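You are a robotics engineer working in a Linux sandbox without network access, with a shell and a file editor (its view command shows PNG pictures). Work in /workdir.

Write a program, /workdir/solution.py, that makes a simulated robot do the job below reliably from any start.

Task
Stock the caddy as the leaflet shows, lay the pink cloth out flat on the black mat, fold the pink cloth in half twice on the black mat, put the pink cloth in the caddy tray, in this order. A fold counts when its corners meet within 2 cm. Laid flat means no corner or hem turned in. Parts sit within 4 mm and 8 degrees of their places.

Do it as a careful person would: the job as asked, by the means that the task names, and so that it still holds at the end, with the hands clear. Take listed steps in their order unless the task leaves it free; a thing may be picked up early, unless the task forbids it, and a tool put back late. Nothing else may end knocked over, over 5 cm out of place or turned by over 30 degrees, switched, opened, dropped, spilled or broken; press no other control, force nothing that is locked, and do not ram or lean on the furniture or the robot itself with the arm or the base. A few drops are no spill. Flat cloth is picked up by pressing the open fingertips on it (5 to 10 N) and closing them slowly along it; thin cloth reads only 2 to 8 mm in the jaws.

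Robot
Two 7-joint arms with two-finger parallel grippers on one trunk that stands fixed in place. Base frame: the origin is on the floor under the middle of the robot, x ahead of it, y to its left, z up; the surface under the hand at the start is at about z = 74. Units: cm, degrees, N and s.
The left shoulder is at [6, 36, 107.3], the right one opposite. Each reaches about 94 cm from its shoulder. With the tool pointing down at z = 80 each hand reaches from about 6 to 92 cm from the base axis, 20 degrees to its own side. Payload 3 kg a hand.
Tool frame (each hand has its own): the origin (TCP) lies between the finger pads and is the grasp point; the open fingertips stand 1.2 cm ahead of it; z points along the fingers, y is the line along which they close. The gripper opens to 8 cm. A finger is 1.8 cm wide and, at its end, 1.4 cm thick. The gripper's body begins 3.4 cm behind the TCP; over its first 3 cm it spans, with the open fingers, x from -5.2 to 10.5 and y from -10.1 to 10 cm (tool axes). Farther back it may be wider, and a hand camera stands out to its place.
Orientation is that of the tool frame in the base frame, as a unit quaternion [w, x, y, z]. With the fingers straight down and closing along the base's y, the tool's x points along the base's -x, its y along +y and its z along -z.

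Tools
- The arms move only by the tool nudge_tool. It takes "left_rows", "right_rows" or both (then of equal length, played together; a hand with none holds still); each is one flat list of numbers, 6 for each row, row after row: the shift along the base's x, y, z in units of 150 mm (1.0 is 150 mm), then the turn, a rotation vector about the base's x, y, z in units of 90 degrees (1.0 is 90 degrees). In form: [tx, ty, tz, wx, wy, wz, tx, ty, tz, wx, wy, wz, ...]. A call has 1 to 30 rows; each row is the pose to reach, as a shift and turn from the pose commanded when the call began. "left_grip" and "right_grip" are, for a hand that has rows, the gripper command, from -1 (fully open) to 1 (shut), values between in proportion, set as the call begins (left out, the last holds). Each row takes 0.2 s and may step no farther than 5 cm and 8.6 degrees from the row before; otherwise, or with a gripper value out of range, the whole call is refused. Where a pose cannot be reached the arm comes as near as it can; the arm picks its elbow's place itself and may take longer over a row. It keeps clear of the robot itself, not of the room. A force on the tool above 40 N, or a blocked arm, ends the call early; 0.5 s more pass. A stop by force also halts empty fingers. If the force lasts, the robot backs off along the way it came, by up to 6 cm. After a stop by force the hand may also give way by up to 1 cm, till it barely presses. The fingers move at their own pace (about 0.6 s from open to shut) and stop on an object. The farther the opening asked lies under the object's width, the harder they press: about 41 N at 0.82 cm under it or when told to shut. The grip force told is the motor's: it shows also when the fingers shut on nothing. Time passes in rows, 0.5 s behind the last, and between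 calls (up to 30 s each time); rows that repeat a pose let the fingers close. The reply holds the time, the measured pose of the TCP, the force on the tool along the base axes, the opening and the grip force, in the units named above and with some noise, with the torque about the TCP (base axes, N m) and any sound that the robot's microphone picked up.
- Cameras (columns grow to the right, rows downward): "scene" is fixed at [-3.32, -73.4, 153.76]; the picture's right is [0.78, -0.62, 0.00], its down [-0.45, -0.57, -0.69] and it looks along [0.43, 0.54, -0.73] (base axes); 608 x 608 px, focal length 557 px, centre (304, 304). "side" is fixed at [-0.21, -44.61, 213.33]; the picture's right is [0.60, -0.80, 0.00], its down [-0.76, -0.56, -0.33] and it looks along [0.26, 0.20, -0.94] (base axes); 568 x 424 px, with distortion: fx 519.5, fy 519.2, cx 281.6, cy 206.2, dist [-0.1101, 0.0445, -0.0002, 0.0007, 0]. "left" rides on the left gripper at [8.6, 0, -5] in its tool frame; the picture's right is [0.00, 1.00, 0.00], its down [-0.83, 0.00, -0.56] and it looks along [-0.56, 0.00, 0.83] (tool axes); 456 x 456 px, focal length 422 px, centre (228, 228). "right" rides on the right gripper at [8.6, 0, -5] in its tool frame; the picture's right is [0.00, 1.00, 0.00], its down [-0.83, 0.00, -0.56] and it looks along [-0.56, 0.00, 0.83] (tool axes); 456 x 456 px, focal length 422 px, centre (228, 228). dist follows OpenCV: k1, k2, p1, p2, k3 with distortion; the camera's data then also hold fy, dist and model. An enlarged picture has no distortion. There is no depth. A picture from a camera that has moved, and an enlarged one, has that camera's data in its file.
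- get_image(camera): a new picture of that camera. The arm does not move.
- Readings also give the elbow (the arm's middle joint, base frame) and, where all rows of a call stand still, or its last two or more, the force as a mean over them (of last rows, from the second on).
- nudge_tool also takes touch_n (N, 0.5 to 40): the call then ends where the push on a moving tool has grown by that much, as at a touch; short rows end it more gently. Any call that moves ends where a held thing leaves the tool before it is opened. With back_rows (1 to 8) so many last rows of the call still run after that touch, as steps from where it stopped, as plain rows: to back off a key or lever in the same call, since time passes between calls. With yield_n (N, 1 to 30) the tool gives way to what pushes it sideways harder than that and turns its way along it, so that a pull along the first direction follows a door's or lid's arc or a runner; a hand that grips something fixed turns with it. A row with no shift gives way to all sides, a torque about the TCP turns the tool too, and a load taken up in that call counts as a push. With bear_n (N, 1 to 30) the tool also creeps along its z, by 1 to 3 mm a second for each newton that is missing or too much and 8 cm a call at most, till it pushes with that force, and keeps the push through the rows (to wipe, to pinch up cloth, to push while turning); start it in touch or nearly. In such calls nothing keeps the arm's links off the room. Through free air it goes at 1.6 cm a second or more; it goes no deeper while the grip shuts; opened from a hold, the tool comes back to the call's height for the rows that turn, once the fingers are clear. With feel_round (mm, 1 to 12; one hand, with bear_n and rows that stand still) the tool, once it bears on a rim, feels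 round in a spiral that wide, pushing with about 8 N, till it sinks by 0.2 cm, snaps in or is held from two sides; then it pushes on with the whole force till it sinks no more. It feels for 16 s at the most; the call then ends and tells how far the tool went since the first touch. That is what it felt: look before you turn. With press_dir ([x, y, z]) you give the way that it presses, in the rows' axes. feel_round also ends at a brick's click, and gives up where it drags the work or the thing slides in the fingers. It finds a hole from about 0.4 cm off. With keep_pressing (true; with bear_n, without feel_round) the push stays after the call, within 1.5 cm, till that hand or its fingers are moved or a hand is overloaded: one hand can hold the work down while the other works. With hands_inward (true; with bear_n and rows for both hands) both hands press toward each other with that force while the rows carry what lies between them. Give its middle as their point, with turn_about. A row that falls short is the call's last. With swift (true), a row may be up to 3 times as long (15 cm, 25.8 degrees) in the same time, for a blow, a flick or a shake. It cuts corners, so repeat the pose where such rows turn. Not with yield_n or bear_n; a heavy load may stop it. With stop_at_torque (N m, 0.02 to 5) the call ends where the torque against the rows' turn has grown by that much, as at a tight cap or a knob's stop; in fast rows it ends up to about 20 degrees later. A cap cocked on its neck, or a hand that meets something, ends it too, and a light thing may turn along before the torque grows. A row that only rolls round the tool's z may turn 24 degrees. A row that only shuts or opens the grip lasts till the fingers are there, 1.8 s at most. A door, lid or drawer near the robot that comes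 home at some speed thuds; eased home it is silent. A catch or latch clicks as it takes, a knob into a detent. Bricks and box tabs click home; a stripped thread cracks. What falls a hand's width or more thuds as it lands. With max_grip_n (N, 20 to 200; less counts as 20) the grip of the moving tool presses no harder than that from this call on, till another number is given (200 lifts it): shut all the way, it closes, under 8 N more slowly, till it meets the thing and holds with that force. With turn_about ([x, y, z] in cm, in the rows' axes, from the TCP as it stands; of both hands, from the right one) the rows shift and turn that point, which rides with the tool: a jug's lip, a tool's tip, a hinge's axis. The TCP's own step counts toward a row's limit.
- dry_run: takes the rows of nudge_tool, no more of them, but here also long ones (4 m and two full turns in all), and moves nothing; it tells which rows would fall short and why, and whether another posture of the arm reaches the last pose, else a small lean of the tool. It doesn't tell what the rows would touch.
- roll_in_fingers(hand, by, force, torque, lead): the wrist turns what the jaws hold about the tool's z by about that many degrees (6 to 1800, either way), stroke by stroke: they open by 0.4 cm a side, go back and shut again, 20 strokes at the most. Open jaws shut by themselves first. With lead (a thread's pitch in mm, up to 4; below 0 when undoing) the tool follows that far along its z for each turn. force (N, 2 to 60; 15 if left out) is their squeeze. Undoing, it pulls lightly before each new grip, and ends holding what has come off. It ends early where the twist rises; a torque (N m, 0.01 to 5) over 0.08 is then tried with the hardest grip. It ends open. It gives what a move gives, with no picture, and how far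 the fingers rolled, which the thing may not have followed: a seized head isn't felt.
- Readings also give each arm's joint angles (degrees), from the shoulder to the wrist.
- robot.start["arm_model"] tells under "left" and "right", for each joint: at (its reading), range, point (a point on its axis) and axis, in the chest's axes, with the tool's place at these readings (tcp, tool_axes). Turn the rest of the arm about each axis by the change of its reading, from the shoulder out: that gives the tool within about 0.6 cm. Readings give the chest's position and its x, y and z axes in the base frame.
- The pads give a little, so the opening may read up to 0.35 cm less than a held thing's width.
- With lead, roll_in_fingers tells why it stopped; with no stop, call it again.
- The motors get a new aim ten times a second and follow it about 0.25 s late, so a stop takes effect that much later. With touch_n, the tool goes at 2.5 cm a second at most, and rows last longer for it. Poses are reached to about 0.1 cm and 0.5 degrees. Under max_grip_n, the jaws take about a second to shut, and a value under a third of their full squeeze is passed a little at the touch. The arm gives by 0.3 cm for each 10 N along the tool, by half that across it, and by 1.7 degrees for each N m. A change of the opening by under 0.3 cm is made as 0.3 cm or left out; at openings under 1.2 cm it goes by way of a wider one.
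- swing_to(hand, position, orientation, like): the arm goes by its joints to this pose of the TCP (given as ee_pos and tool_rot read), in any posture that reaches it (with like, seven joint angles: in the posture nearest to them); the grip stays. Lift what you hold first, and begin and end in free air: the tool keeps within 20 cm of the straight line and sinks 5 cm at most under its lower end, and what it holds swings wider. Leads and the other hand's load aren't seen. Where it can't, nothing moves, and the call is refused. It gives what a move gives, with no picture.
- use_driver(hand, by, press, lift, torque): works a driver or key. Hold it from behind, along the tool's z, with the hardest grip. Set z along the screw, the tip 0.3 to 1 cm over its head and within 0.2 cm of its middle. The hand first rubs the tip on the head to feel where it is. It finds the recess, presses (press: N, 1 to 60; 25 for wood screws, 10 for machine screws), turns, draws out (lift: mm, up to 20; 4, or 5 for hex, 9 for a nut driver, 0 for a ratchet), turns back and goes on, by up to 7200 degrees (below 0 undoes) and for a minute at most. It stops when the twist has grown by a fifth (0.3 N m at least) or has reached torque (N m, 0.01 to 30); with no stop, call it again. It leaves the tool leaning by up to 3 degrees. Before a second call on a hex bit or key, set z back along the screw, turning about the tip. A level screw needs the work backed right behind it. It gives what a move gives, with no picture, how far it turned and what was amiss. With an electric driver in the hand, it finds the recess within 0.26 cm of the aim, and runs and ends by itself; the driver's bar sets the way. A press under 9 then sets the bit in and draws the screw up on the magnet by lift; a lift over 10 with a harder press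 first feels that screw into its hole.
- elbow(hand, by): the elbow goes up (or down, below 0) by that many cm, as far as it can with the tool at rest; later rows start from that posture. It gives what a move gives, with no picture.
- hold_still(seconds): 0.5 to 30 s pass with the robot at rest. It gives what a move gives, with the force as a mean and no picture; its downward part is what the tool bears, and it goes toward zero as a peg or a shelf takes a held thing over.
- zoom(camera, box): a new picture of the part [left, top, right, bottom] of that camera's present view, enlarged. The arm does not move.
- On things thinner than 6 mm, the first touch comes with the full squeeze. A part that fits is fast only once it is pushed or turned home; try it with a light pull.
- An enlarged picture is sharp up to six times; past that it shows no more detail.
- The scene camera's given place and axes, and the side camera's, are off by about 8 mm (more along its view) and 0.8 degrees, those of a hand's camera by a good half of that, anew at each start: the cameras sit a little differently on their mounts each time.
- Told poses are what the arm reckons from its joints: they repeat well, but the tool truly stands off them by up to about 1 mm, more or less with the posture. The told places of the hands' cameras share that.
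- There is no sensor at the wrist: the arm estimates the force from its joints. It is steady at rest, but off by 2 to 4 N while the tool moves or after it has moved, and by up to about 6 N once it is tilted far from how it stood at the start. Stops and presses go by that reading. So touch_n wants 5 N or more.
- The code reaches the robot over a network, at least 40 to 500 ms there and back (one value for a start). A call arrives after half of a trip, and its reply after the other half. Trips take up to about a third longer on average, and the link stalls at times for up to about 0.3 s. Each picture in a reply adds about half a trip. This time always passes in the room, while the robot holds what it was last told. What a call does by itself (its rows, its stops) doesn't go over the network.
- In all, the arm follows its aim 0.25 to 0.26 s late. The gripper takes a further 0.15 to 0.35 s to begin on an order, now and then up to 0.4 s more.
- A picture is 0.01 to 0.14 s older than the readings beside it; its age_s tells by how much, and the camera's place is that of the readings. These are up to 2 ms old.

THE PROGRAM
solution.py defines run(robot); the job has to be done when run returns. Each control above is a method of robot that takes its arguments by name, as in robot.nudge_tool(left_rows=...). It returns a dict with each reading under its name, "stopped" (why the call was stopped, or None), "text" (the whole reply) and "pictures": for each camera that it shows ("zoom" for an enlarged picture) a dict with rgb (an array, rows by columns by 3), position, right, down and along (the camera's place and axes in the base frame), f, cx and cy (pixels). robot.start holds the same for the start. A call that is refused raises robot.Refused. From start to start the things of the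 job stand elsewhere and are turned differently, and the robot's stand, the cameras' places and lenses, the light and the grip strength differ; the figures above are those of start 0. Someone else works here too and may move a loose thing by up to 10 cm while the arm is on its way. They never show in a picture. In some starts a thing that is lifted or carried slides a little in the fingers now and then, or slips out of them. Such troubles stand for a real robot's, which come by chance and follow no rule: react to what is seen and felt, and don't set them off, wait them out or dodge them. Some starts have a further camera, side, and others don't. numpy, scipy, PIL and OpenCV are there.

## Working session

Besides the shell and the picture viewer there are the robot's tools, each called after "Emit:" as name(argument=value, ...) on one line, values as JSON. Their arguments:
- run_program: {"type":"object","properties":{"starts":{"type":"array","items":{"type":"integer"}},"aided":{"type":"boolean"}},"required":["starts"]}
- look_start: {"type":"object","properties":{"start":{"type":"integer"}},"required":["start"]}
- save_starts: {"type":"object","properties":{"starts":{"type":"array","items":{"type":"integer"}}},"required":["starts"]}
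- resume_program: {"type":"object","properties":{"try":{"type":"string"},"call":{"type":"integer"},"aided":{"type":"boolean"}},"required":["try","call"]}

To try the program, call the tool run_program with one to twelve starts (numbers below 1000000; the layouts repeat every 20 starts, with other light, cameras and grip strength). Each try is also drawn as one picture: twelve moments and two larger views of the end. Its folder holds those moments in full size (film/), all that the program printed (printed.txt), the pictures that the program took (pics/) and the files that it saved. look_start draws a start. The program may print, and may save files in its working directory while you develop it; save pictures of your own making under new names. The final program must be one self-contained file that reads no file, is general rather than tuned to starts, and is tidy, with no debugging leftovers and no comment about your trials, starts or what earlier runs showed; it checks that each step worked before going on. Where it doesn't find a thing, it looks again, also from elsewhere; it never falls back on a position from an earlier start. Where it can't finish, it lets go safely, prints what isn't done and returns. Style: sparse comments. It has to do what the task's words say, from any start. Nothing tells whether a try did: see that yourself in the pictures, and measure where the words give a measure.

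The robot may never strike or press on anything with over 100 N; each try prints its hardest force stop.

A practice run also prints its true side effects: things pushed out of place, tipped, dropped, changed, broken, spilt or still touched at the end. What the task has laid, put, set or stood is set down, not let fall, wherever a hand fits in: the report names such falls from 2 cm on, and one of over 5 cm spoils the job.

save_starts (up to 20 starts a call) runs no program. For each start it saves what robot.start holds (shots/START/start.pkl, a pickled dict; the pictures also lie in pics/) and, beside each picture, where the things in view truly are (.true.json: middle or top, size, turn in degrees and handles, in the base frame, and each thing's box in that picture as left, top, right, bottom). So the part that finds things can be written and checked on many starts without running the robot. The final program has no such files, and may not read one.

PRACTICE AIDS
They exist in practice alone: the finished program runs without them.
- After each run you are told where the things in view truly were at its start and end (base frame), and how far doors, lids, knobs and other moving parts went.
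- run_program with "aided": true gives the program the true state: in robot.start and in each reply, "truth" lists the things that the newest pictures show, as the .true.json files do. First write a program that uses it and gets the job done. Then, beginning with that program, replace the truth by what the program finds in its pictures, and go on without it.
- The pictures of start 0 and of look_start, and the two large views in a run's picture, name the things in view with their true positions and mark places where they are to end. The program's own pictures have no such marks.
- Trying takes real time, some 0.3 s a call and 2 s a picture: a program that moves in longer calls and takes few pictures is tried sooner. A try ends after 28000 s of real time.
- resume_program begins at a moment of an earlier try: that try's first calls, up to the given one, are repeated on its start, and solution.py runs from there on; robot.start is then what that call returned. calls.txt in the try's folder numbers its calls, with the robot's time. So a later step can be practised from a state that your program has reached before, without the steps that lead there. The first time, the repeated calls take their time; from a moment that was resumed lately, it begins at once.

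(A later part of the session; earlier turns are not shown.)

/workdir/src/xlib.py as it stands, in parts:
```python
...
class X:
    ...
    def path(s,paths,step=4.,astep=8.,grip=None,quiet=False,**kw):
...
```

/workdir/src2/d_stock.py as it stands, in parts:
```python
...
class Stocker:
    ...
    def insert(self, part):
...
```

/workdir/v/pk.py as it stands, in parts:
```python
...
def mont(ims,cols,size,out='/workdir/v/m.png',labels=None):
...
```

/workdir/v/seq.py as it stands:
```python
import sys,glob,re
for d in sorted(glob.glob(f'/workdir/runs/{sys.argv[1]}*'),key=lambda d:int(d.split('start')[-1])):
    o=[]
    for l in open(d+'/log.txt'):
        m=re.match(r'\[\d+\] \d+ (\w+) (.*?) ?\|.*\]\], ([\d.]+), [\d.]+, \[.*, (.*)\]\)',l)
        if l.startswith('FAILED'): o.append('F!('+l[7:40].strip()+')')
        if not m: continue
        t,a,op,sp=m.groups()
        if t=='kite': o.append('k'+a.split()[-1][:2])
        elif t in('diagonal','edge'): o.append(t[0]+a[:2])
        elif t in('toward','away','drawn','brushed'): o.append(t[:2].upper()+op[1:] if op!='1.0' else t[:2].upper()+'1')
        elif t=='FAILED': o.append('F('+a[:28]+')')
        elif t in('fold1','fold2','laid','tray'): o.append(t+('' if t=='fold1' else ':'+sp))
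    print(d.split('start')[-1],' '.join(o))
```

```bash
cd /workdir && cat v/notes.py | head -30; rm -f v/m.png; python3 v/notes.py 109 "inside" 5 320; ls runs/109_start143/pics
```

```text
import sys,glob,cv2,re,os
sys.path.insert(0,'/workdir/v'); from pk import mont
# notes.py RUNS(comma) regex cols size
ims=[];lab=[]
for r in sys.argv[1].split(','):
  for d in sorted(glob.glob(f'/workdir/runs/{r}*'),key=lambda d:int(d.split('start')[-1])):
    for f in sorted(glob.glob(d+'/n*.png')):
        if re.search(sys.argv[2],os.path.basename(f)): ims.append(cv2.imread(f)[...,::-1]); lab.append(d.split('start')[-1]+' '+os.path.basename(f)[1:-4])
mont(ims,int(sys.argv[3]),int(sys.argv[4]),labels=lab)
000_left.json
000_left.png
000_right.json
000_right.png
000_scene.json
000_scene.png
000_side.json
000_side.png
002_left.json
002_left.png
003_right.json
003_right.png
007_right.json
007_right.png
012_left.json
012_left.png
016_right.json
016_right.png
020_left.json
020_left.png
024_right.json
024_right.png
```

View /workdir/v/m.png

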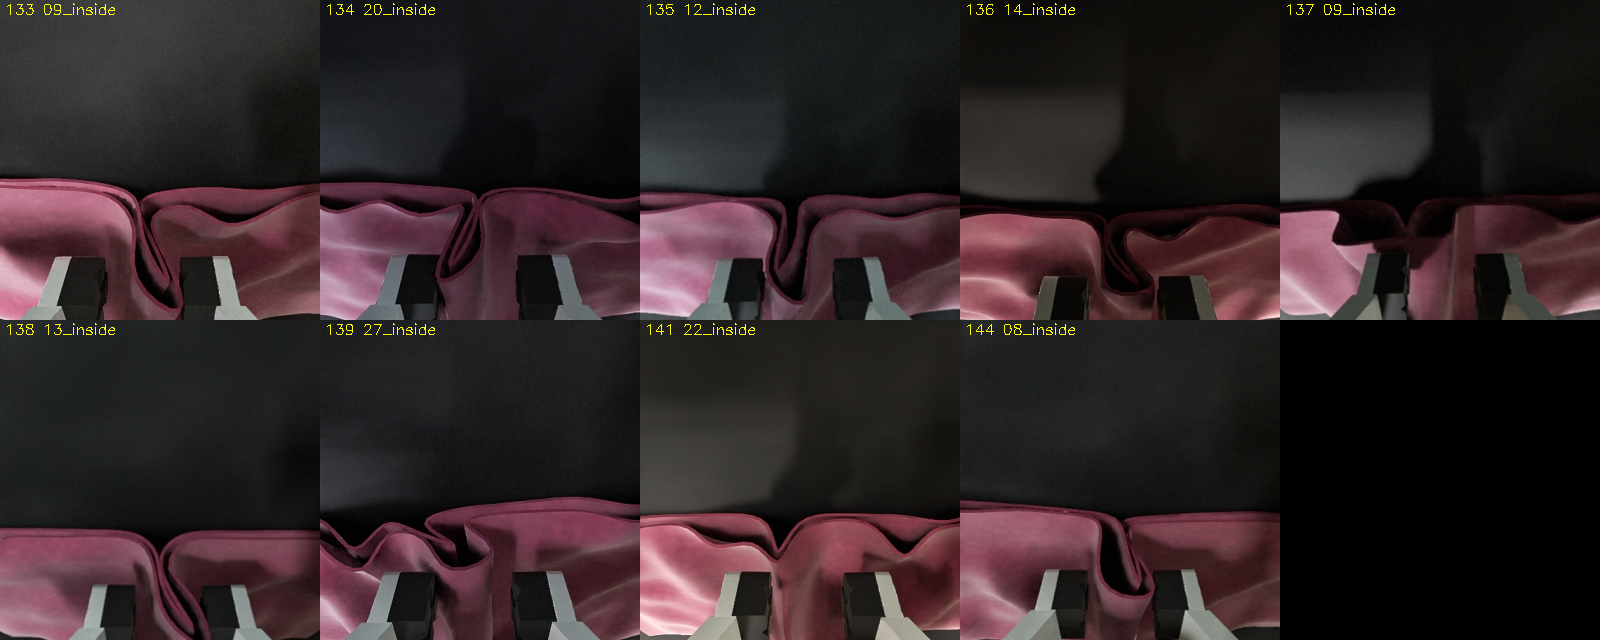

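```bash
cd /workdir; ls runs/102_start120; python3 v/f2.py 102,097,091 2>&1 | cut -c1-230
```

```text
calls.txt
film
film.png
log.txt
n00_pile.pkl
n00_pile.png
n01_kite.pkl
n01_kite.png
n02_triangle.pkl
n02_triangle.png
n03_toward.pkl
n03_toward.png
n04_away.pkl
n04_away.png
n05_drawn.pkl
n05_drawn.png
n06_fold1.pkl
n06_fold1.png
n07_beak.pkl
n07_beak.png
n08_inside.pkl
n08_inside.png
n09_shut.pkl
n09_shut.png
n10_fold2.pkl
n10_fold2.png
n11_hang.pkl
n11_hang.png
n12_laid.pkl
n12_laid.png
n13_tray.pkl
n13_tray.png
pics
printed.txt
solution.py
102_start120 R 1 {'g': 0.3} [ 0.4  0.1  0.   0. ]
   [109] skew -0.5  0.5 | shut -0.3  0.2 trav 3.5 2.7 w0.42 0.37 | fold2[139] x[ 0.4 -1.2  0.9 -0.4] y[-0.1  0.1  0.3 -0.7] z[ 0.1  0.   1.5  1.2] = 2.6 (2.1)
    tray[177] x[-0.1 -0.   0.1  0. ] y[ 0.  -1.2  0.1 -0.1] z[ 0.   0.   1.5  1.4] = 2.1 (1.4)
102_start121 R 1 {'g': 0.3} [ 0.3  0.   1.   0. ]
   [375] skew -0.3 -0.1 | shut -1.0 -0.6 trav 2.3 1.9 w0.37 0.4 | fold2[404] x[ 0.6 -0.8 -0.6  0.7] y[-0.3  0.   1.   0. ] z[ 0.3  0.   1.3  0.8] = 2.0 (1.8)
    tray[443] x[ 0.1  0.3 -1.1 -0.1] y[ 0.9 -0.6 -0.9  0.6] z[ 0.1  0.   0.7  0.6] = 2.2 (2.1)
102_start122 R 0 {'g': 0.0} [ 0.   0.4  0.   0. ]
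   [152] skew -0.6  0.4 | shut -0.8 -0.1 trav 2.2 2.1 w0.35 0.34 | fold2[183] x[ 0.2 -1.1 -0.2  0.6] y[-0.3  0.3  0.8 -0.3] z[ 0.2  0.   0.6  0.7] = 1.9 (1.8)
    tray[221] x[ 0.   0.  -0.8  0. ] y[ 0.4 -1.  -0.5  0.5] z[ 0.   0.   0.   0.6] = 1.6 (1.5)
102_start123 R 1 {'g': 0.3} [ 0.   0.   0.3  0. ]
   [106] skew -0.6  0.4 | shut -0.6  0.2 trav 2.1 1.6 w0.37 0.36 | fold2[129] x[ 0.2 -1.2 -0.1  0.2] y[-0.1  0.1  0.4 -0.2] z[ 0.   0.2  0.9  0.6] = 1.5 (1.4)
    tray[167] x[ 0.1  0.2 -0.3 -0.1] y[ 0.3 -1.2 -0.2  0.2] z[ 0.   0.   0.8  0.6] = 1.6 (1.5)
102_start125 R 1 {'g': 0.3} [ 0.6  0.1  0.   0. ]
   [105] skew -0.5  0.1 | shut -0.6 -0.1 trav 2.9 2.2 w0.4 0.32 | fold2[128] x[ 0.2 -0.9 -0.2  0.2] y[ 0.1 -0.1  0.2 -0.1] z[ 0.4  0.   0.7  0.6] = 1.3 (1.1)
    tray[167] x[-0.3  2.4  0.1 -0. ] y[ 0.1 -1.7 -0.1  0.2] z[ 0.1  0.   0.5  0.3] = 3.2 (3.2)
102_start126 R 0 {'g': 0.0} [ 0.   0.   0.   1.9]
   [199] skew  0.0  0.0 | shut -0.1  0.0 trav 3.0 3.2 w0.51 0.39 | fold2[222] x[-0.1 -0.5  0.1  0.1] y[ 0.   0.   0.4 -0.2] z[ 0.1  0.   0.9  0.2] = 1.2 (0.7)
    tray[260] x[ 0.  -0.1  0.1  0. ] y[ 0.2 -0.3 -0.1  0.1] z[ 0.1  0.   0.7  0.3] = 0.8 (0.5)
102_start129 R 0 {'g': 0.0} [ 0.8  0.   0.5  1.6]
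   [127] skew  0.0  0.0 | shut -0.1 -0.2 trav 3.0 3.2 w0.49 0.4 | fold2[158] x[-0.1 -0.8  0.   0. ] y[-0.1  0.2  0.2 -0.8] z[ 0.3  0.   2.2  0.3] = 2.3 (1.4)
    tray[197] x[ 0.2 -0.2  0.5 -0.2] y[ 0.5 -0.4 -0.6  0.4] z[ 0.7  0.   1.7  0.7] = 1.8 (1.2)
102_start130 R 1 {'g': 0.3} [ 0.   0.   0.3  0.6]
   [174] skew -0.2  0.2 | shut -1.0 -0.4 trav 2.6 1.8 w0.41 0.35 | fold2[197] x[ 0.4 -1.2 -0.2  0.2] y[-0.2  0.   0.7  0. ] z[ 0.   0.3  0.8  0.3] = 1.6 (1.6)
    tray[236] x[ 0.2 -0.2 -0.5  0.5] y[ 0.4 -0.9 -0.4  0.7] z[ 0.   0.2  0.4  0.5] = 1.8 (1.7)
102_start131 R 1 {'g': 0.3} [ 0.   0.   0.   0.1]
   [113] skew -0.2  0.3 | shut -0.3  0.0 trav 1.8 1.9 w0.0 0.36 FAILED stopping: the fingers did not get hold of both layers @296
102_start132 R 0 {'g': 0.0} [ 0.8  0.   0.2  1. ]
   [122] skew -0.1  0.3 | shut -0.4  0.1 trav 3.0 2.1 w0.43 0.35 | fold2[145] x[-0.2 -1.1  0.2  0.4] y[-0.1  0.2  0.  -0.5] z[ 0.2  0.   0.8  0. ] = 1.7 (1.7)
    tray[183] x[-0.2 -0.3  0.2  0.4] y[-0.2 -0.9  0.1  0.8] z[ 0.   0.   1.3  0. ] = 1.7 (1.7)
097_start100 R 0 {} [ 0.2  0.   0.   0. ]
   [173] skew -0.7  0.5 | shut -0.6  0.2 trav 3.1 3.1 w0.46 0.37 | fold2[196] x[ 0.1 -0.8 -0.   0.3] y[ 0.3 -0.2  0.2 -0.3] z[ 0.   0.   1.2  1.2] = 1.6 (1.1)
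    tray[235] x[ 0.3 -1.  -0.2  0.2] y[ 0.   0.4  0.  -0.5] z[ 0.   0.   1.2  1. ] = 1.8 (1.5)
097_start101 R 0 {} [ 0.1  0.   0.7  0. ]
   [289] skew -0.6  0.2 | shut -0.6 -0.2 trav 1.5 2.0 w0.35 0.38 FAILED cloth: out of reach; starting over @711
097_start101 R 0 {} [ 0.   0.1  0.9  0. ]
   [519] skew -1.0  0.0 | shut -0.8 -0.6 trav 3.3 3.0 w0.42 0.38 FAILED cloth: out of reach; starting over @1283
097_start101 R 0 {} [ 0.   0.   0.9  0. ]
   [674] skew -0.6  0.7 | shut -0.6  0.7 trav 3.2 3.2 w0.45 0.38 FAILED cloth: out of reach; starting over @1666
097_start101 R 0 {} [ 0.2  0.7  0.   0. ]
   [919] skew -0.5  0.1 | shut -0.6  0.1 trav 3.5 3.1 w0.42 0.38 FAILED cloth: out of reach; starting over @2257
097_start101 R 0 {} [ 1.   0.   0.5  0. ]
   [1044] skew -0.7  0.1 | shut -0.7 -0.4 trav 2.0 2.0 w0.24 0.28 FAILED stopping: the fingers did not get hold of both layers @2557
097_start102 R 0 {} [ 0.1  0.   0.   1.7]
   [222] skew -0.5  0.4 | shut -0.5 -0.2 trav 3.3 2.4 w0.41 0.38 FAILED cloth: out of reach; starting over @487
097_start102 R 0 {} [ 0.   0.   0.   0.3]
   [412] skew -0.2  0.0 | shut -0.3 -0.7 trav 2.4 2.1 w0.49 0.38 FAILED cloth: out of reach; starting over @911
097_start102 R 0 {} [ 0.6  0.5  0.1  0.2]
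   [531] skew -0.5 -0.1 | shut -0.4 -0.4 trav 3.2 2.9 w0.47 0.38 FAILED cloth: out of reach; starting over @1188
097_start102 R 0 {} [ 0.7  0.   0.   0. ]
   [744] skew -0.5  0.3 | shut -0.5 -0.1 trav 3.0 2.2 w0.43 0.31 FAILED cloth: out of reach; starting over @1693
097_start102 R 0 {} [ 0.   0.6  0.   0. ]
   [1016] skew  0.1 -0.1 | shut -0.1 -0.5 trav 2.0 2.3 w0.45 0.38 FAILED stopping: out of reach @2358
097_start103 R 0 {} [ 0.   0.   0.4  0.4]
   [218] skew -0.7  0.1 | shut -0.4 -0.4 trav 3.2 2.8 w0.51 0.4 | fold2[241] x[ 0.2 -1.  -0.2  0.3] y[ 0.1  0.2 -0.2 -0.5] z[ 0.   0.1  1.4  0.1] = 1.6 (1.6) FAILED cloth: the hand did not get to its place: out of reach; startin
097_start103 R 0 {} [ 0.3  0.9  0.   2.2]
   [485] skew -0.6  1.8 | shut -0.7  1.0 trav 3.0 2.4 w0.43 0.34 | fold2[508] x[ 0.4 -0.6  0.   0. ] y[ 0.1 -0.2  0.5 -1.1] z[ 0.1  0.   1.8  0.8] = 2.0 (1.6)
    tray[547] x[ 1.2 -1.2  0.3 -0.3] y[-0.2  0.2  0.8 -0.8] z[ 0.   0.   1.4  0.2] = 2.4 (2.4)
097_start105 R 0 {} [ 0.2  0.   0.2  0. ]
   [213] skew -0.6  0.4 | shut -1.2  0.3 trav 1.8 2.9 w0.32 0.42 FAILED cloth: the fingers did not get hold of both layers; starting ov
097_start105 R 0 {} [ 0.  0.  0.  0.]
   [358] skew -0.9  0.3 | shut -1.1  0.1 trav 3.1 2.9 w0.48 0.38 | fold2[384] x[-0.1 -1.7  0.   0.3] y[ 0.1  0.1 -0.1 -0.4] z[ 0.   0.3  0.8  0.8] = 2.1 (2.1)
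    tray[426] x[ 0.6 -1.7 -0.6  0.7] y[-0.1 -0.1  0.7  0.1] z[ 0.   0.1  1.4  1.2] = 2.6 (2.4)
097_start106 R 0 {} [ 0.2  0.2  0.   0. ]
   [166] skew -0.2  0.2 | shut -0.9 -0.2 trav 3.0 3.2 w0.43 0.36 | fold2[189] x[ 0.2 -2.  -0.2  0.4] y[-0.1  0.9  0.1 -0.4] z[ 0.1  0.   0.6  0.5] = 2.8 (2.7)
    tray[228] x[ 0.  -2.4  0.   0. ] y[-0.3  1.5  0.2 -0.1] z[ 0.   0.   0.3  0.1] = 3.0 (3.0)
097_start107 R 0 {} [ 0.5  1.9  0.5  0.3]
   [217] skew -1.1  0.5 | shut -1.0 -0.1 trav 2.9 2.9 w0.41 0.31 | fold2[240] x[ 0.1 -1.2 -0.1  0.2] y[ 0.2 -1.6  0.   0. ] z[ 1.6  0.   3.   2.1] = 3.6 (2.3)
    tray[278] x[-0.2 -2.9  0.2  0.5] y[ 0.2 -1.2 -0.1  0.2] z[ 0.4  0.   1.2  0.2] = 3.7 (3.7)
097_start111 R 0 {} [ 0.2  0.   0.3  0.8]
   [185] skew -0.1 -0.1 | shut -0.6 -0.4 trav 1.7 2.3 w0.23 0.39 FAILED cloth: the fingers did not get hold of both layers; starting ov
097_start111 R 0 {} [ 0.   2.   0.5  0.3]
   [306] skew -1.0  0.2 | shut -0.8 -0.1 trav 3.3 2.7 w0.48 0.3 FAILED cloth: out of reach; starting over @682
097_start111 R 0 {} [ 0.1  1.6  0.1  0.5]
   [474] skew -1.3  0.5 | shut -1.1  0.2 trav 3.3 2.7 w0.46 0.38 | fold2[497] x[-0.  -2.2  0.1  0.2] y[ 0.4 -1.3  0.3 -0.4] z[ 0.   0.   1.2  0.5] = 3.0 (2.8)
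    tray[536] x[ 1.4 -1.4 -1.2  1.2] y[ 0.3 -0.3  1.4 -0.3] z[ 0.   0.   1.7  0.3] = 3.3 (2.9)
097_start112 R 0 {} [ 0.2  0.   0.6  0. ]
   [164] skew -0.5  0.2 | shut -0.4 -0.1 trav 3.3 2.9 w0.49 0.43 | fold2[187] x[-0.1 -1.2  0.   0.2] y[ 0.1 -0.1  0.2 -0.2] z[ 0.   0.   0.9  0.3] = 1.6 (1.5)
    tray[226] x[-0.1 -1.2  0.1  0.2] y[ 0.2  0.7 -0.5 -0.2] z[ 0.   0.   1.5  0.4] = 2.3 (1.8)
097_start113 R 0 {} [ 0.   0.1  0.   1. ]
   [173] skew -0.4  0.6 | shut -0.3  0.1 trav 2.8 2.7 w0.49 0.54 | fold2[212] x[ 0.3 -0.6 -0.   0.1] y[ 0.   0.   0.1 -0.2] z[ 0.   0.   1.1  0.9] = 1.3 (0.9)
    tray[251] x[ 0.3 -1.7 -0.3  0.3] y[-0.4  0.6  0.2 -0.2] z[ 0.   0.1  0.5  0.6] = 2.2 (2.2)
097_start114 R 0 {} [ 0.8  0.   0.1  0. ]
   [198] skew -0.7  0.3 | shut -0.8  0.2 trav 2.4 2.2 w0.4 0.32 FAILED cloth: out of reach; starting over @414
097_start114 R 0 {} [ 0.7  1.   0.2  0.7]
   [377] skew -0.9  0.3 | shut -0.8 -0.1 trav 2.0 1.6 w0.36 0.34 FAILED cloth: out of reach; starting over @838
097_start114 R 0 {} [ 0.9  0.   1.1  0. ]
   [591] skew  0.2 -0.6 | shut  0.0 -0.8 trav 2.8 3.1 w0.41 0.34 FAILED cloth: out of reach; starting over @1338
097_start114 R 0 {} [ 1.2  0.2  0.9  0. ]
   [697] skew  0.1 -0.4 | shut -0.1 -0.4 trav 3.1 3.3 w0.41 0.34 FAILED cloth: out of reach; starting over @1580
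097_start114 R 0 {} [ 0.2  0.   0.8  0.4]
   [920] skew  0.0 -1.6 | shut  0.1 -1.7 trav 2.7 2.1 w0.22 0.31 FAILED stopping: the fingers did not get hold of both layers @2049
097_start118 R 0 {} [ 0.8  0.3  0.8  0.1]
   [342] skew -0.1 -0.1 | shut -0.1 -0.1 trav 3.2 3.1 w0.44 0.35 | fold2[365] x[ 0.3 -0.5 -0.2  0.2] y[-0.4  0.   0.   0.2] z[ 0.8  0.   1.8  0.9] = 1.8 (0.9)
    tray[404] x[ 0.4 -0.9 -0.2  0.2] y[-0.2  0.4 -0.   0.1] z[ 0.   0.   1.4  0.1] = 1.6 (1.4)
091_start0 R 0 {} [ 0.   0.5  1.2  0.3]
   [205] skew -0.4 -0.4 FAILED the hand did not get to its place: out of reach
091_start0 R 0 {} [ 0.4  0.   0.6  1.2]
   [386] skew -0.3  0.2 FAILED the fingers did not get hold of the cloth
091_start1 R 0 {} [ 0.3  0.3  0.   0. ]
   [126] skew -0.3  0.3 | shut -0.2 -0.1 trav 3.5 2.7 w0.43 0.36 | fold2[148] x[-0.1 -0.8  0.1  0.2] y[-0.  -0.   0.5  0.1] z[ 0.4  0.   0.9  0.6] = 1.4 (1.0)
    tray[174] x[ 0.2 -0.8 -0.   0. ] y[-0.2 -0.1  0.5  0.1] z[ 0.2  0.   1.6  1.5] = 1.8 (1.0)
091_start2 R 0 {} [ 0.6  0.   0.   0.7]
   [104] skew -0.8  0.3 | shut -0.6  0.0 trav 3.4 2.5 w0.46 0.35 | fold2[126] x[ 0.1 -1.1 -0.   0.2] y[-0.1  0.   0.  -0.4] z[ 0.4  0.   0.5  0.5] = 1.4 (1.4)
    tray[152] x[ 0.6 -0.5 -0.7  0.5] y[-0.1  0.8  0.1 -0.4] z[ 0.   0.4  1.3  0.3] = 1.8 (1.5)
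091_start3 R 0 {} [ 0.   0.   0.5  0. ]
   [108] skew -0.5  0.3 | shut -0.4 -0.1 trav 3.3 2.9 w0.42 0.43 | fold2[129] x[-0.2 -1.   0.2  0.2] y[ 0.1 -0.1  0.1 -0.1] z[ 0.   0.   1.   0.7] = 1.6 (1.2) FAILED the hand did not get to its place: out of reach
091_start3 R 0 {} [ 0.   0.   0.2  0. ]
   [291] skew -0.6  0.1 | shut -0.7 -0.2 trav 3.4 2.9 w0.42 0.34 | fold2[312] x[-0.1 -1.5  0.1  0.3] y[ 0.1 -0.1  0.3 -0.1] z[ 0.   0.   0.6  0.4] = 1.8 (1.8) FAILED the hand did not get to its place: out of reach
091_start5 R 0 {} [ 0.2  0.1  0.4  0. ]
   [285] skew -0.4  0.2 | shut -0.3 -0.1 trav 3.2 2.8 w0.5 0.34 | fold2[314] x[ 0.1 -0.6  0.   0. ] y[ 0.1 -0.1 -1.1  0.2] z[ 0.1  0.   1.2  1.2] = 1.7 (1.4)
    tray[341] x[ 0.  -0.8 -0.1  0. ] y[-0.2  0.1 -1.1  0.5] z[ 0.   0.   2.7  1.1] = 3.0 (1.6)
091_start6 R 0 {} [ 0.4  0.   0.   1. ]
   [113] skew -0.5  0.4 | shut -0.6 -0.6 trav 1.8 1.1 w0.22 0.2 | fold2[137] x[ 1.9 -2.3 -1.9  3.5] y[-10.4   6.8   6.9  -6.8] z[ 0.   0.6  0.9  1. ] = 17.7 (17.7) FAILED the corners of the second fold do not meet
091_start6 R 0 {} [ 0.   0.3  0.9  0. ]
   [327] skew -0.1 -0.5 FAILED the hand did not get to its place: out of reach
091_start12 R 0 {} [ 0.2  0.   0.2  0. ]
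   [163] skew -0.3  0.4 FAILED the hand did not get to its place: out of reach
091_start12 R 0 {} [ 0.3  0.   0.8  0. ]
   [337] skew -0.8  0.3 FAILED the hand did not get to its place: out of reach
091_start13 R 0 {} [ 0.3  0.2  0.   0. ]
   [107] skew -0.2  0.5 FAILED the hand did not get to its place: out of reach
091_start13 R 0 {} [ 0.  0.  0.  0.]
   [255] skew  0.1 -0.1 FAILED the hand did not get to its place: out of reach
091_start14 R 0 {} [ 0.   0.   0.1  0. ]
   [166] skew -0.6  0.2 | shut -0.5 -0.2 trav 3.3 2.8 w0.47 0.37 | fold2[188] x[ 0.  -1.6 -0.   0. ] y[-0.3 -0.1  0.3  0.1] z[ 0.   0.3  0.9  0.8] = 1.7 (1.6)
    tray[215] x[-0.3  0.3 -0.6  0.3] y[-0.2 -0.8  1.4  0.2] z[ 0.   0.   1.7  0.5] = 2.8 (2.3)
091_start16 R 0 {} [ 0.6  0.4  0.   0. ]
   [118] skew -0.3  0.1 | shut -0.2 -0.2 trav 3.3 2.8 w0.42 0.35 | fold2[140] x[ 0.  -1.  -0.   0.1] y[-0.  -0.2  0.4  0.1] z[ 0.3  0.   0.6  0.6] = 1.3 (1.1)
    tray[166] x[-0.1 -0.9  0.2  0.3] y[-0.2  0.1  0.1 -0.1] z[ 0.1  0.   2.   1.5] = 2.3 (1.2)
091_start18 R 0 {} [ 0.5  0.   0.   0. ]
   [108] skew -0.5  0.5 | shut -0.6  0.2 trav 1.8 2.1 w0.42 0.34 | fold2[137] x[ 0.1 -0.8 -0.1  0.3] y[-0.1  0.   0.5  0. ] z[ 0.1  0.   0.4  0.4] = 1.2 (1.1)
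    tray[163] x[ 0.  -0.2  0.   0.3] y[ 0.   0.   0.5  0. ] z[ 0.5  0.   1.8  1.2] = 1.9 (0.6)
```

```bash
cd /workdir && cat v/mattest.py | head -50; rm -f v/m.png; python3 - <<'E'
import sys,glob,cv2
sys.path.insert(0,'v'); from pk import mont
fs=sorted(glob.glob('runs/109_start143/pics/0*.png'))[4:]
mont([cv2.imread(f)[...,::-1] for f in fs],4,350,labels=[f.split('/')[-1] for f in fs])
E
```

```text
import sys; sys.path.insert(0,'/workdir/v')
from matdata import *
from multiprocessing import Pool
def one(a):
    s,d,fs=a
    views=[(f.split('_')[-1][:-4],View(load(f),np.zeros(6))) for f in fs]
    c=vec(*MATS[s%20])+[0.2,0]
    mat,whole=find_mat([v for _,v in views[:2]])
    m,mo,e=calibrate(views,mat,{h:np.zeros(6) for h in HANDS})
    for h,v in views: v.remount(mo[h])
    n=[sum(map(len,side)) for side in zip(*[mat_edge_pixels(v,m,0.6) for _,v in views])]
    m2,w2=find_mat([v for _,v in views])
    return f'{s} {mat.centre-c} {mat.size} {whole} -> {m.centre-c} {m.size} {m.yaw:.2f} {e:.3f} {n} all {m2.centre-c} {m2.size}'
with Pool(4) as P: print('\n'.join(P.map(one,list(sets()))))
```

View /workdir/v/m.png

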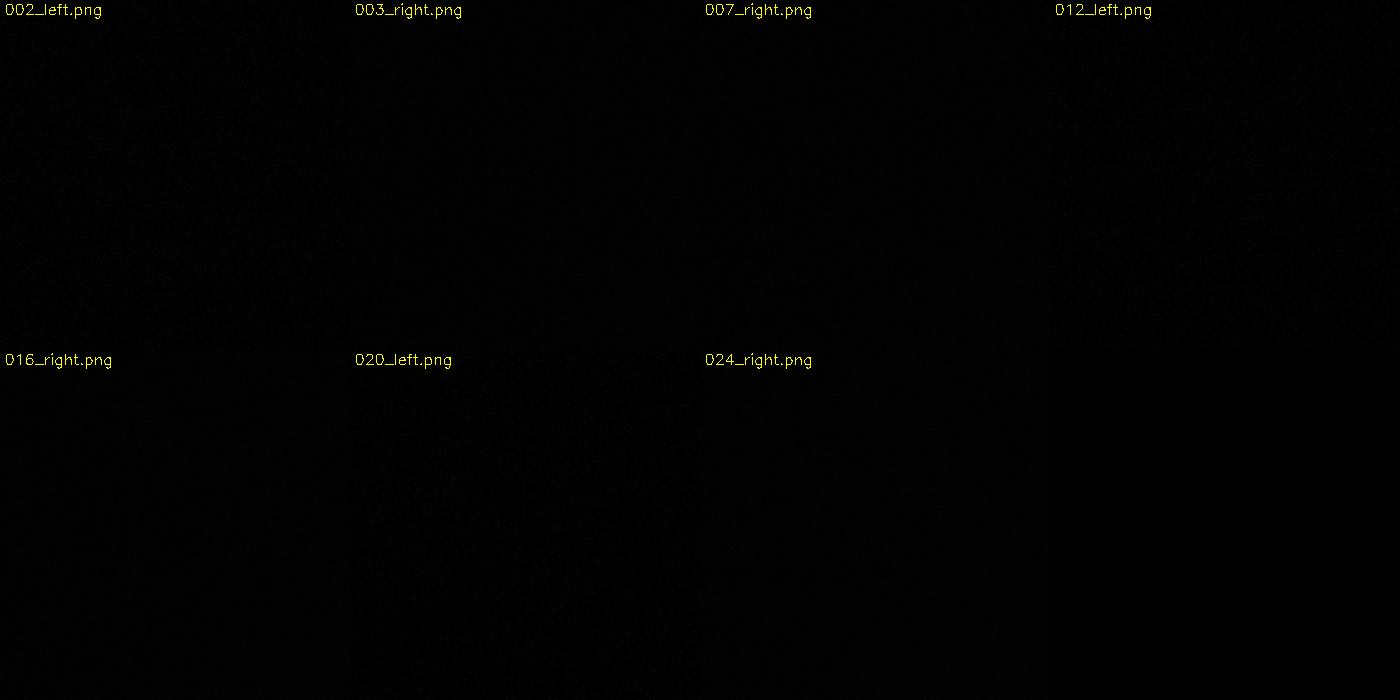

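```bash
cd /workdir && rm -f v/m.png; python3 - <<'E'
import sys,glob,cv2,numpy as np
sys.path.insert(0,'v'); from pk import mont
fs=sorted(glob.glob('runs/109_start143/pics/0*.png'))[:7]+sorted(glob.glob('runs/109_start143/film/*'))[:1]
ims=[]
for f in fs:
    im=cv2.imread(f)[...,::-1].astype(np.float32); print(f,im.mean((0,1)),im.std((0,1)),im.max())
    b=cv2.GaussianBlur(im,(0,0),4); b=(b-np.percentile(b,1))/(np.percentile(b,99.7)-np.percentile(b,1)+1e-6)
    ims.append((b.clip(0,1)*255).astype(np.uint8))
mont(ims,4,350,labels=[f.split('/')[-1] for f in fs])
E
cat runs/109_start143/pics/000_scene.json | head -30
```

```text
runs/109_start143/pics/000_left.png [1.3088259 1.3015591 1.315044 ] [1.4219775 1.419211  1.4218689] 10.0
runs/109_start143/pics/000_right.png [1.9635754 1.9269439 1.9121556] [0.79022056 0.7901631  0.78685033] 5.0
runs/109_start143/pics/000_scene.png [1.1035725 1.0200127 0.9812803] [1.026552   1.0003321  0.98757786] 6.0
runs/109_start143/pics/000_side.png [1.3341749 1.3650055 1.3612891] [1.531151  2.113664  2.0708086] 129.0
runs/109_start143/pics/002_left.png [1.3830602 1.3743796 1.3870662] [1.4496093 1.4503322 1.4515957] 10.0
runs/109_start143/pics/003_right.png [1.632786  1.6015601 1.5939087] [0.7868019  0.78451645 0.7860699 ] 5.0
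runs/109_start143/pics/007_right.png [1.6774007 1.6435537 1.6314491] [0.78972304 0.7915195  0.7864692 ] 5.0
runs/109_start143/film/00_0s.png [0.625 0.625 0.625] [0.48412293 0.48412293 0.48412293] 1.0
{"position": [24.57, -77.09, 141.76], "right": [0.8997, -0.4365, 0.0], "down": [-0.2595, -0.5349, -0.8041], "along": [0.351, 0.7235, -0.5945], "f": 677.1, "cx": 304.0, "cy": 304.0, "age_s": 0.107}
```

View /workdir/v/m.png

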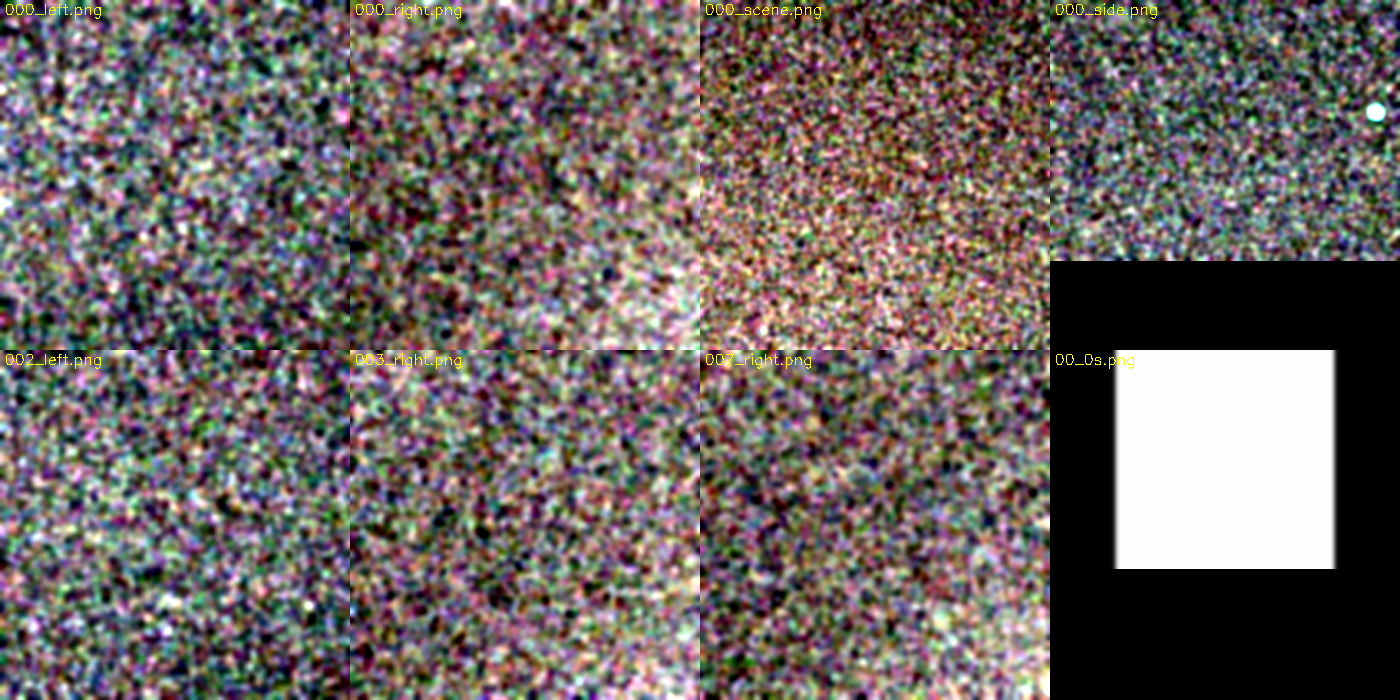

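```bash
cd /workdir; python3 v/seq.py 109 2>&1 | cut -c1-400; grep -v "FAILED\|PRINT" runs/109_start140/log.txt | cut -c1-330 | tail -22
```

```text
133 k33 d37 e22 TO.87 e23 AW.88 DR.99 BR1 fold1 fold2:3.3 laid:2.9 tray:2.9
134 k27 k33 F(the fingers did not get hold) k21 k28 k30 k34 d37 e20 TO.4 k34 d37 e20 TO.72 e25 TO.68 e20 AW.76 e23 TO.75 e26 AW.89 DR.98 fold1 fold2:3.7 laid:3.8 tray:3.2
135 k35 d37 F(the fingers did not get hold) k16 k35 d37 e28 TO.72 e25 AW.86 DR.99 fold1 fold2:1.5 laid:3.0 tray:1.5
136 k31 d37 e26 TO.79 e25 TO.79 F(the fingers did not get hold) k23 k34 d35 e21 TO.76 e26 AW.86 DR.99 fold1 fold2:14.3 F!(stopping: the corners of the seco)
137 k30 k32 d32 e21 TO.85 e26 AW.89 DR.99 fold1 F!(stopping: the fingers did not get)
138 k38 d37 e20 TO.75 e20 AW.82 e24 TO.79 e22 AW.84 DR.94 e26 TO.87 e27 AW.89 DR1 fold1 fold2:3.1 laid:3.8 tray:3.8
139 k33 d37 F(the fingers did not get hold) k23 k35 d37 e20 TO.54 k36 d37 e20 TO.62 k33 d37 e20 TO.62 k37 d37 e22 TO.71 e24 AW.88 DR.97 e27 TO.89 e28 AW.87 DR.98 e28 TO.91 e28 AW.87 DR.99 fold1 F!(stopping: the fingers did not get)
140 k37 d37 e21 TO.84 e24 AW.83 e24 TO.82 e25 AW.91 DR.98 BR.97 F(the caddy is in the way) F(the caddy is in the way) F(the caddy is in the way) F(the caddy is in the way) F(the caddy is in the way) F(the caddy is in the way) F(the caddy is in the way) F(the caddy is in the way) F(the caddy is in the way) F(the caddy is in the way) F(the caddy is in the way) F(the caddy is in the way) F!(stopping:
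141 k32 d37 F(the hand did not get to its ) k20 k35 d37 F(the fingers did not get hold) k25 k36 d37 F(the cloth slipped out of the) k29 k34 d37 e22 TO.76 e23 AW.79 e28 TO.87 e28 AW.89 DR.99 fold1 F!(stopping: the fingers did not get)
142 k24 k33 d34 e28 TO.78 F(the fingers did not get hold) k23 k32 d37 e21 TO.74 e22 AW.81 DR.9 e28 TO.84 e25 AW.87 DR1 F(the caddy is in the way) e28 TO.88 e26 AW.89 DR1 fold1 F!(stopping: the fingers did not get)
143 F!(stopping: the black mat was not f)
144 k37 d37 e21 TO.81 e25 AW.89 DR.99 fold1 fold2:11.3 F!(stopping: the corners of the seco)
[153] 315 toward area 0.812 [[ 32.  -17.6] [ 58.5 -16.3] [ 60.3  10.3] [ 33.6  12.2]] | ([[32.2, -17.3, 75.6], [34.7, 11.3, 74.4], [60.2, 10.5, 74.4], [57.3, -16.5, 74.8]], 0.82, 77.3, [25.5, 39.5])
   pinch {'left': ([56.9, 9.1, 76.5, -93.8, 0.0, 0.0], 0.26), 'right': ([54.9, -15.0, 76.5, 86.2, 0.0, 0.0], 0.35)}
[161] 344 edge 25.32 | ([[47.6, -20.2, 82.3], [47.0, 8.7, 80.7], [47.1, 10.1, 104.5], [46.9, -17.2, 106.0]], 0.06, 108.9, [23.9, 37.6])
   ! limit 352.6 left [-134.0, -41.0, 162.0, 118.0, 12.0, 8.0, -68.0] [63.0, 9.0, 77.0, -90.0, 0.0, 18.0]
[168] 360 away area 0.892 [[ 39.5 -20.6] [ 66.7 -19.5] [ 65.4  10.1] [ 37.9   8.8]] [27.3 29.7 27.5 29.4] [0.4 2.3 0.  0.2] | ([[40.2, -20.5, 74.9], [37.9, 8.6, 74.4], [64.5, 10.0, 74.4], [65.1, -16.5, 74.4]], 0.91, 76.6, [26.5, 39.0])
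[176] 382 drawn area 0.962 [[-16.4 -13.1] [ 12.9 -12.1] [ 12.9  17.2] [-16.8  16.5]] [29.3 29.3 29.7 29.6] [0.1 1.3 0.2 0.1] | ([[32.2, -21.0, 74.8], [31.3, 8.3, 74.4], [61.0, 8.9, 74.5], [60.8, -18.7, 74.8]], 0.98, 76.1, [28.7, 41.5])
   ~ 392.0 swing_to left [-124.0, 65.0, 126.0, 142.0, -47.0, 90.0, 27.0] [-16.0, -32.0, 0.0, 146.0, -0.0, 67.0, -16.0]
[185] 405 brushed area 0.955 [[-13.5 -15.4] [ 16.6 -15. ] [ 14.8  14.4] [-14.1  14. ]] [30.1 29.4 29.  29.4] [0.5 2.7 0.  0.2] | ([[35.4, -23.6, 74.8], [34.1, 5.7, 74.4], [63.5, 5.8, 75.2], [62.0, -20.5, 74.4]], 0.97, 75.7, [26.8, 40.7])
[187] 409 after area 0.955 | ([[35.4, -23.6, 74.8], [34.1, 5.7, 74.4], [63.5, 5.8, 75.2], [62.0, -20.5, 74.4]], 0.97, 75.7, [26.8, 40.7])
[189] 411 after area 0.955 | ([[35.4, -23.6, 74.8], [34.1, 5.7, 74.4], [63.5, 5.8, 75.2], [62.0, -20.5, 74.4]], 0.97, 75.7, [26.8, 40.7])
[191] 412 after area 0.955 | ([[35.4, -23.6, 74.8], [34.1, 5.7, 74.4], [63.5, 5.8, 75.2], [62.0, -20.5, 74.4]], 0.97, 75.7, [26.8, 40.7])
[193] 414 after area 0.955 | ([[35.4, -23.6, 74.8], [34.1, 5.7, 74.4], [63.5, 5.8, 75.2], [62.0, -20.5, 74.4]], 0.97, 75.7, [26.8, 40.7])
[195] 416 after area 0.955 | ([[35.4, -23.6, 74.8], [34.1, 5.7, 74.4], [63.5, 5.8, 75.2], [62.0, -20.5, 74.4]], 0.97, 75.7, [26.8, 40.7])
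[197] 417 after area 0.955 | ([[35.4, -23.6, 74.8], [34.1, 5.7, 74.4], [63.5, 5.8, 75.2], [62.0, -20.5, 74.4]], 0.97, 75.7, [26.8, 40.7])
[199] 420 after area 0.955 | ([[35.4, -23.6, 74.8], [34.1, 5.7, 74.4], [63.5, 5.8, 75.2], [62.0, -20.5, 74.4]], 0.97, 75.7, [26.8, 40.7])
[201] 422 after area 0.955 | ([[35.4, -23.6, 74.8], [34.1, 5.7, 74.4], [63.5, 5.8, 75.2], [62.0, -20.5, 74.4]], 0.97, 75.7, [26.8, 40.7])
[203] 423 after area 0.955 | ([[35.4, -23.6, 74.8], [34.1, 5.7, 74.4], [63.5, 5.8, 75.2], [62.0, -20.5, 74.4]], 0.97, 75.7, [26.8, 40.7])
[205] 425 after area 0.955 | ([[35.4, -23.6, 74.8], [34.1, 5.7, 74.4], [63.5, 5.8, 75.2], [62.0, -20.5, 74.4]], 0.97, 75.7, [26.8, 40.7])
[207] 427 after area 0.955 | ([[35.4, -23.6, 74.8], [34.1, 5.7, 74.4], [63.5, 5.8, 75.2], [62.0, -20.5, 74.4]], 0.97, 75.7, [26.8, 40.7])
[209] 429 after area 0.955 | ([[35.4, -23.6, 74.8], [34.1, 5.7, 74.4], [63.5, 5.8, 75.2], [62.0, -20.5, 74.4]], 0.97, 75.7, [26.8, 40.7])
   ~ 435.7 swing_to right [-48.0, -37.0, 28.0, 145.0, 18.0, 70.0, -31.0] [-15.0, -32.0, -0.0, 146.0, -0.0, 67.0, -15.0]
END 435.7
```

```bash
cd /workdir && sed -n '/folding and stowing/,/^# ---.*the job/p' runs/102_start120/solution.py | grep -n "FIN_WAY\|self.P = \|guide\|def take_both" ; rm -f v/m.png; python3 v/notes.py 109_start134,109_start139 "pile|kite|triangle|toward|away|drawn|after|brushed" 10 190
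```

```text
10:FIN_WAY = ((1, 2, 8, 0.5, 0), (2.5, 2.8, 5, 1.4, 0), (3.7, 3.3, 2, 2.2, 0.3), (3.7, 3.3, 2, 2.2, 0.9))
19:        self.P = dict(side=4.5, slant=35, o=6.5, end=3.5, g=0.0, pats=((-3.5, 4.5), (-3.5, 0)))
73:    def take_both_layers(self, fold, yaw):
77:        held, guide = self.arms.aim[RIGHT], touching(fold + 12.2 * out + self.P['g'] * heading(yaw - 90), TABLE + 3.5, yaw - 180, 14)
78:        self.bench.travel({LEFT: shifted(guide, *10 * out)}, opening=2.4)
79:        self.bench.travel({LEFT: guide}, height=guide[2])
81:        guide[2] = self.arms.aim[LEFT][2]
83:        self.do.carry({RIGHT: [pose(held[:2] - back * out, held[2] + rise, yaw, pitch) for back, rise, pitch, _, _ in FIN_WAY],
84:                       LEFT: [shifted(guide, *-ahead * out, rise) for _, _, _, ahead, rise in FIN_WAY]}, step=0.6)
```

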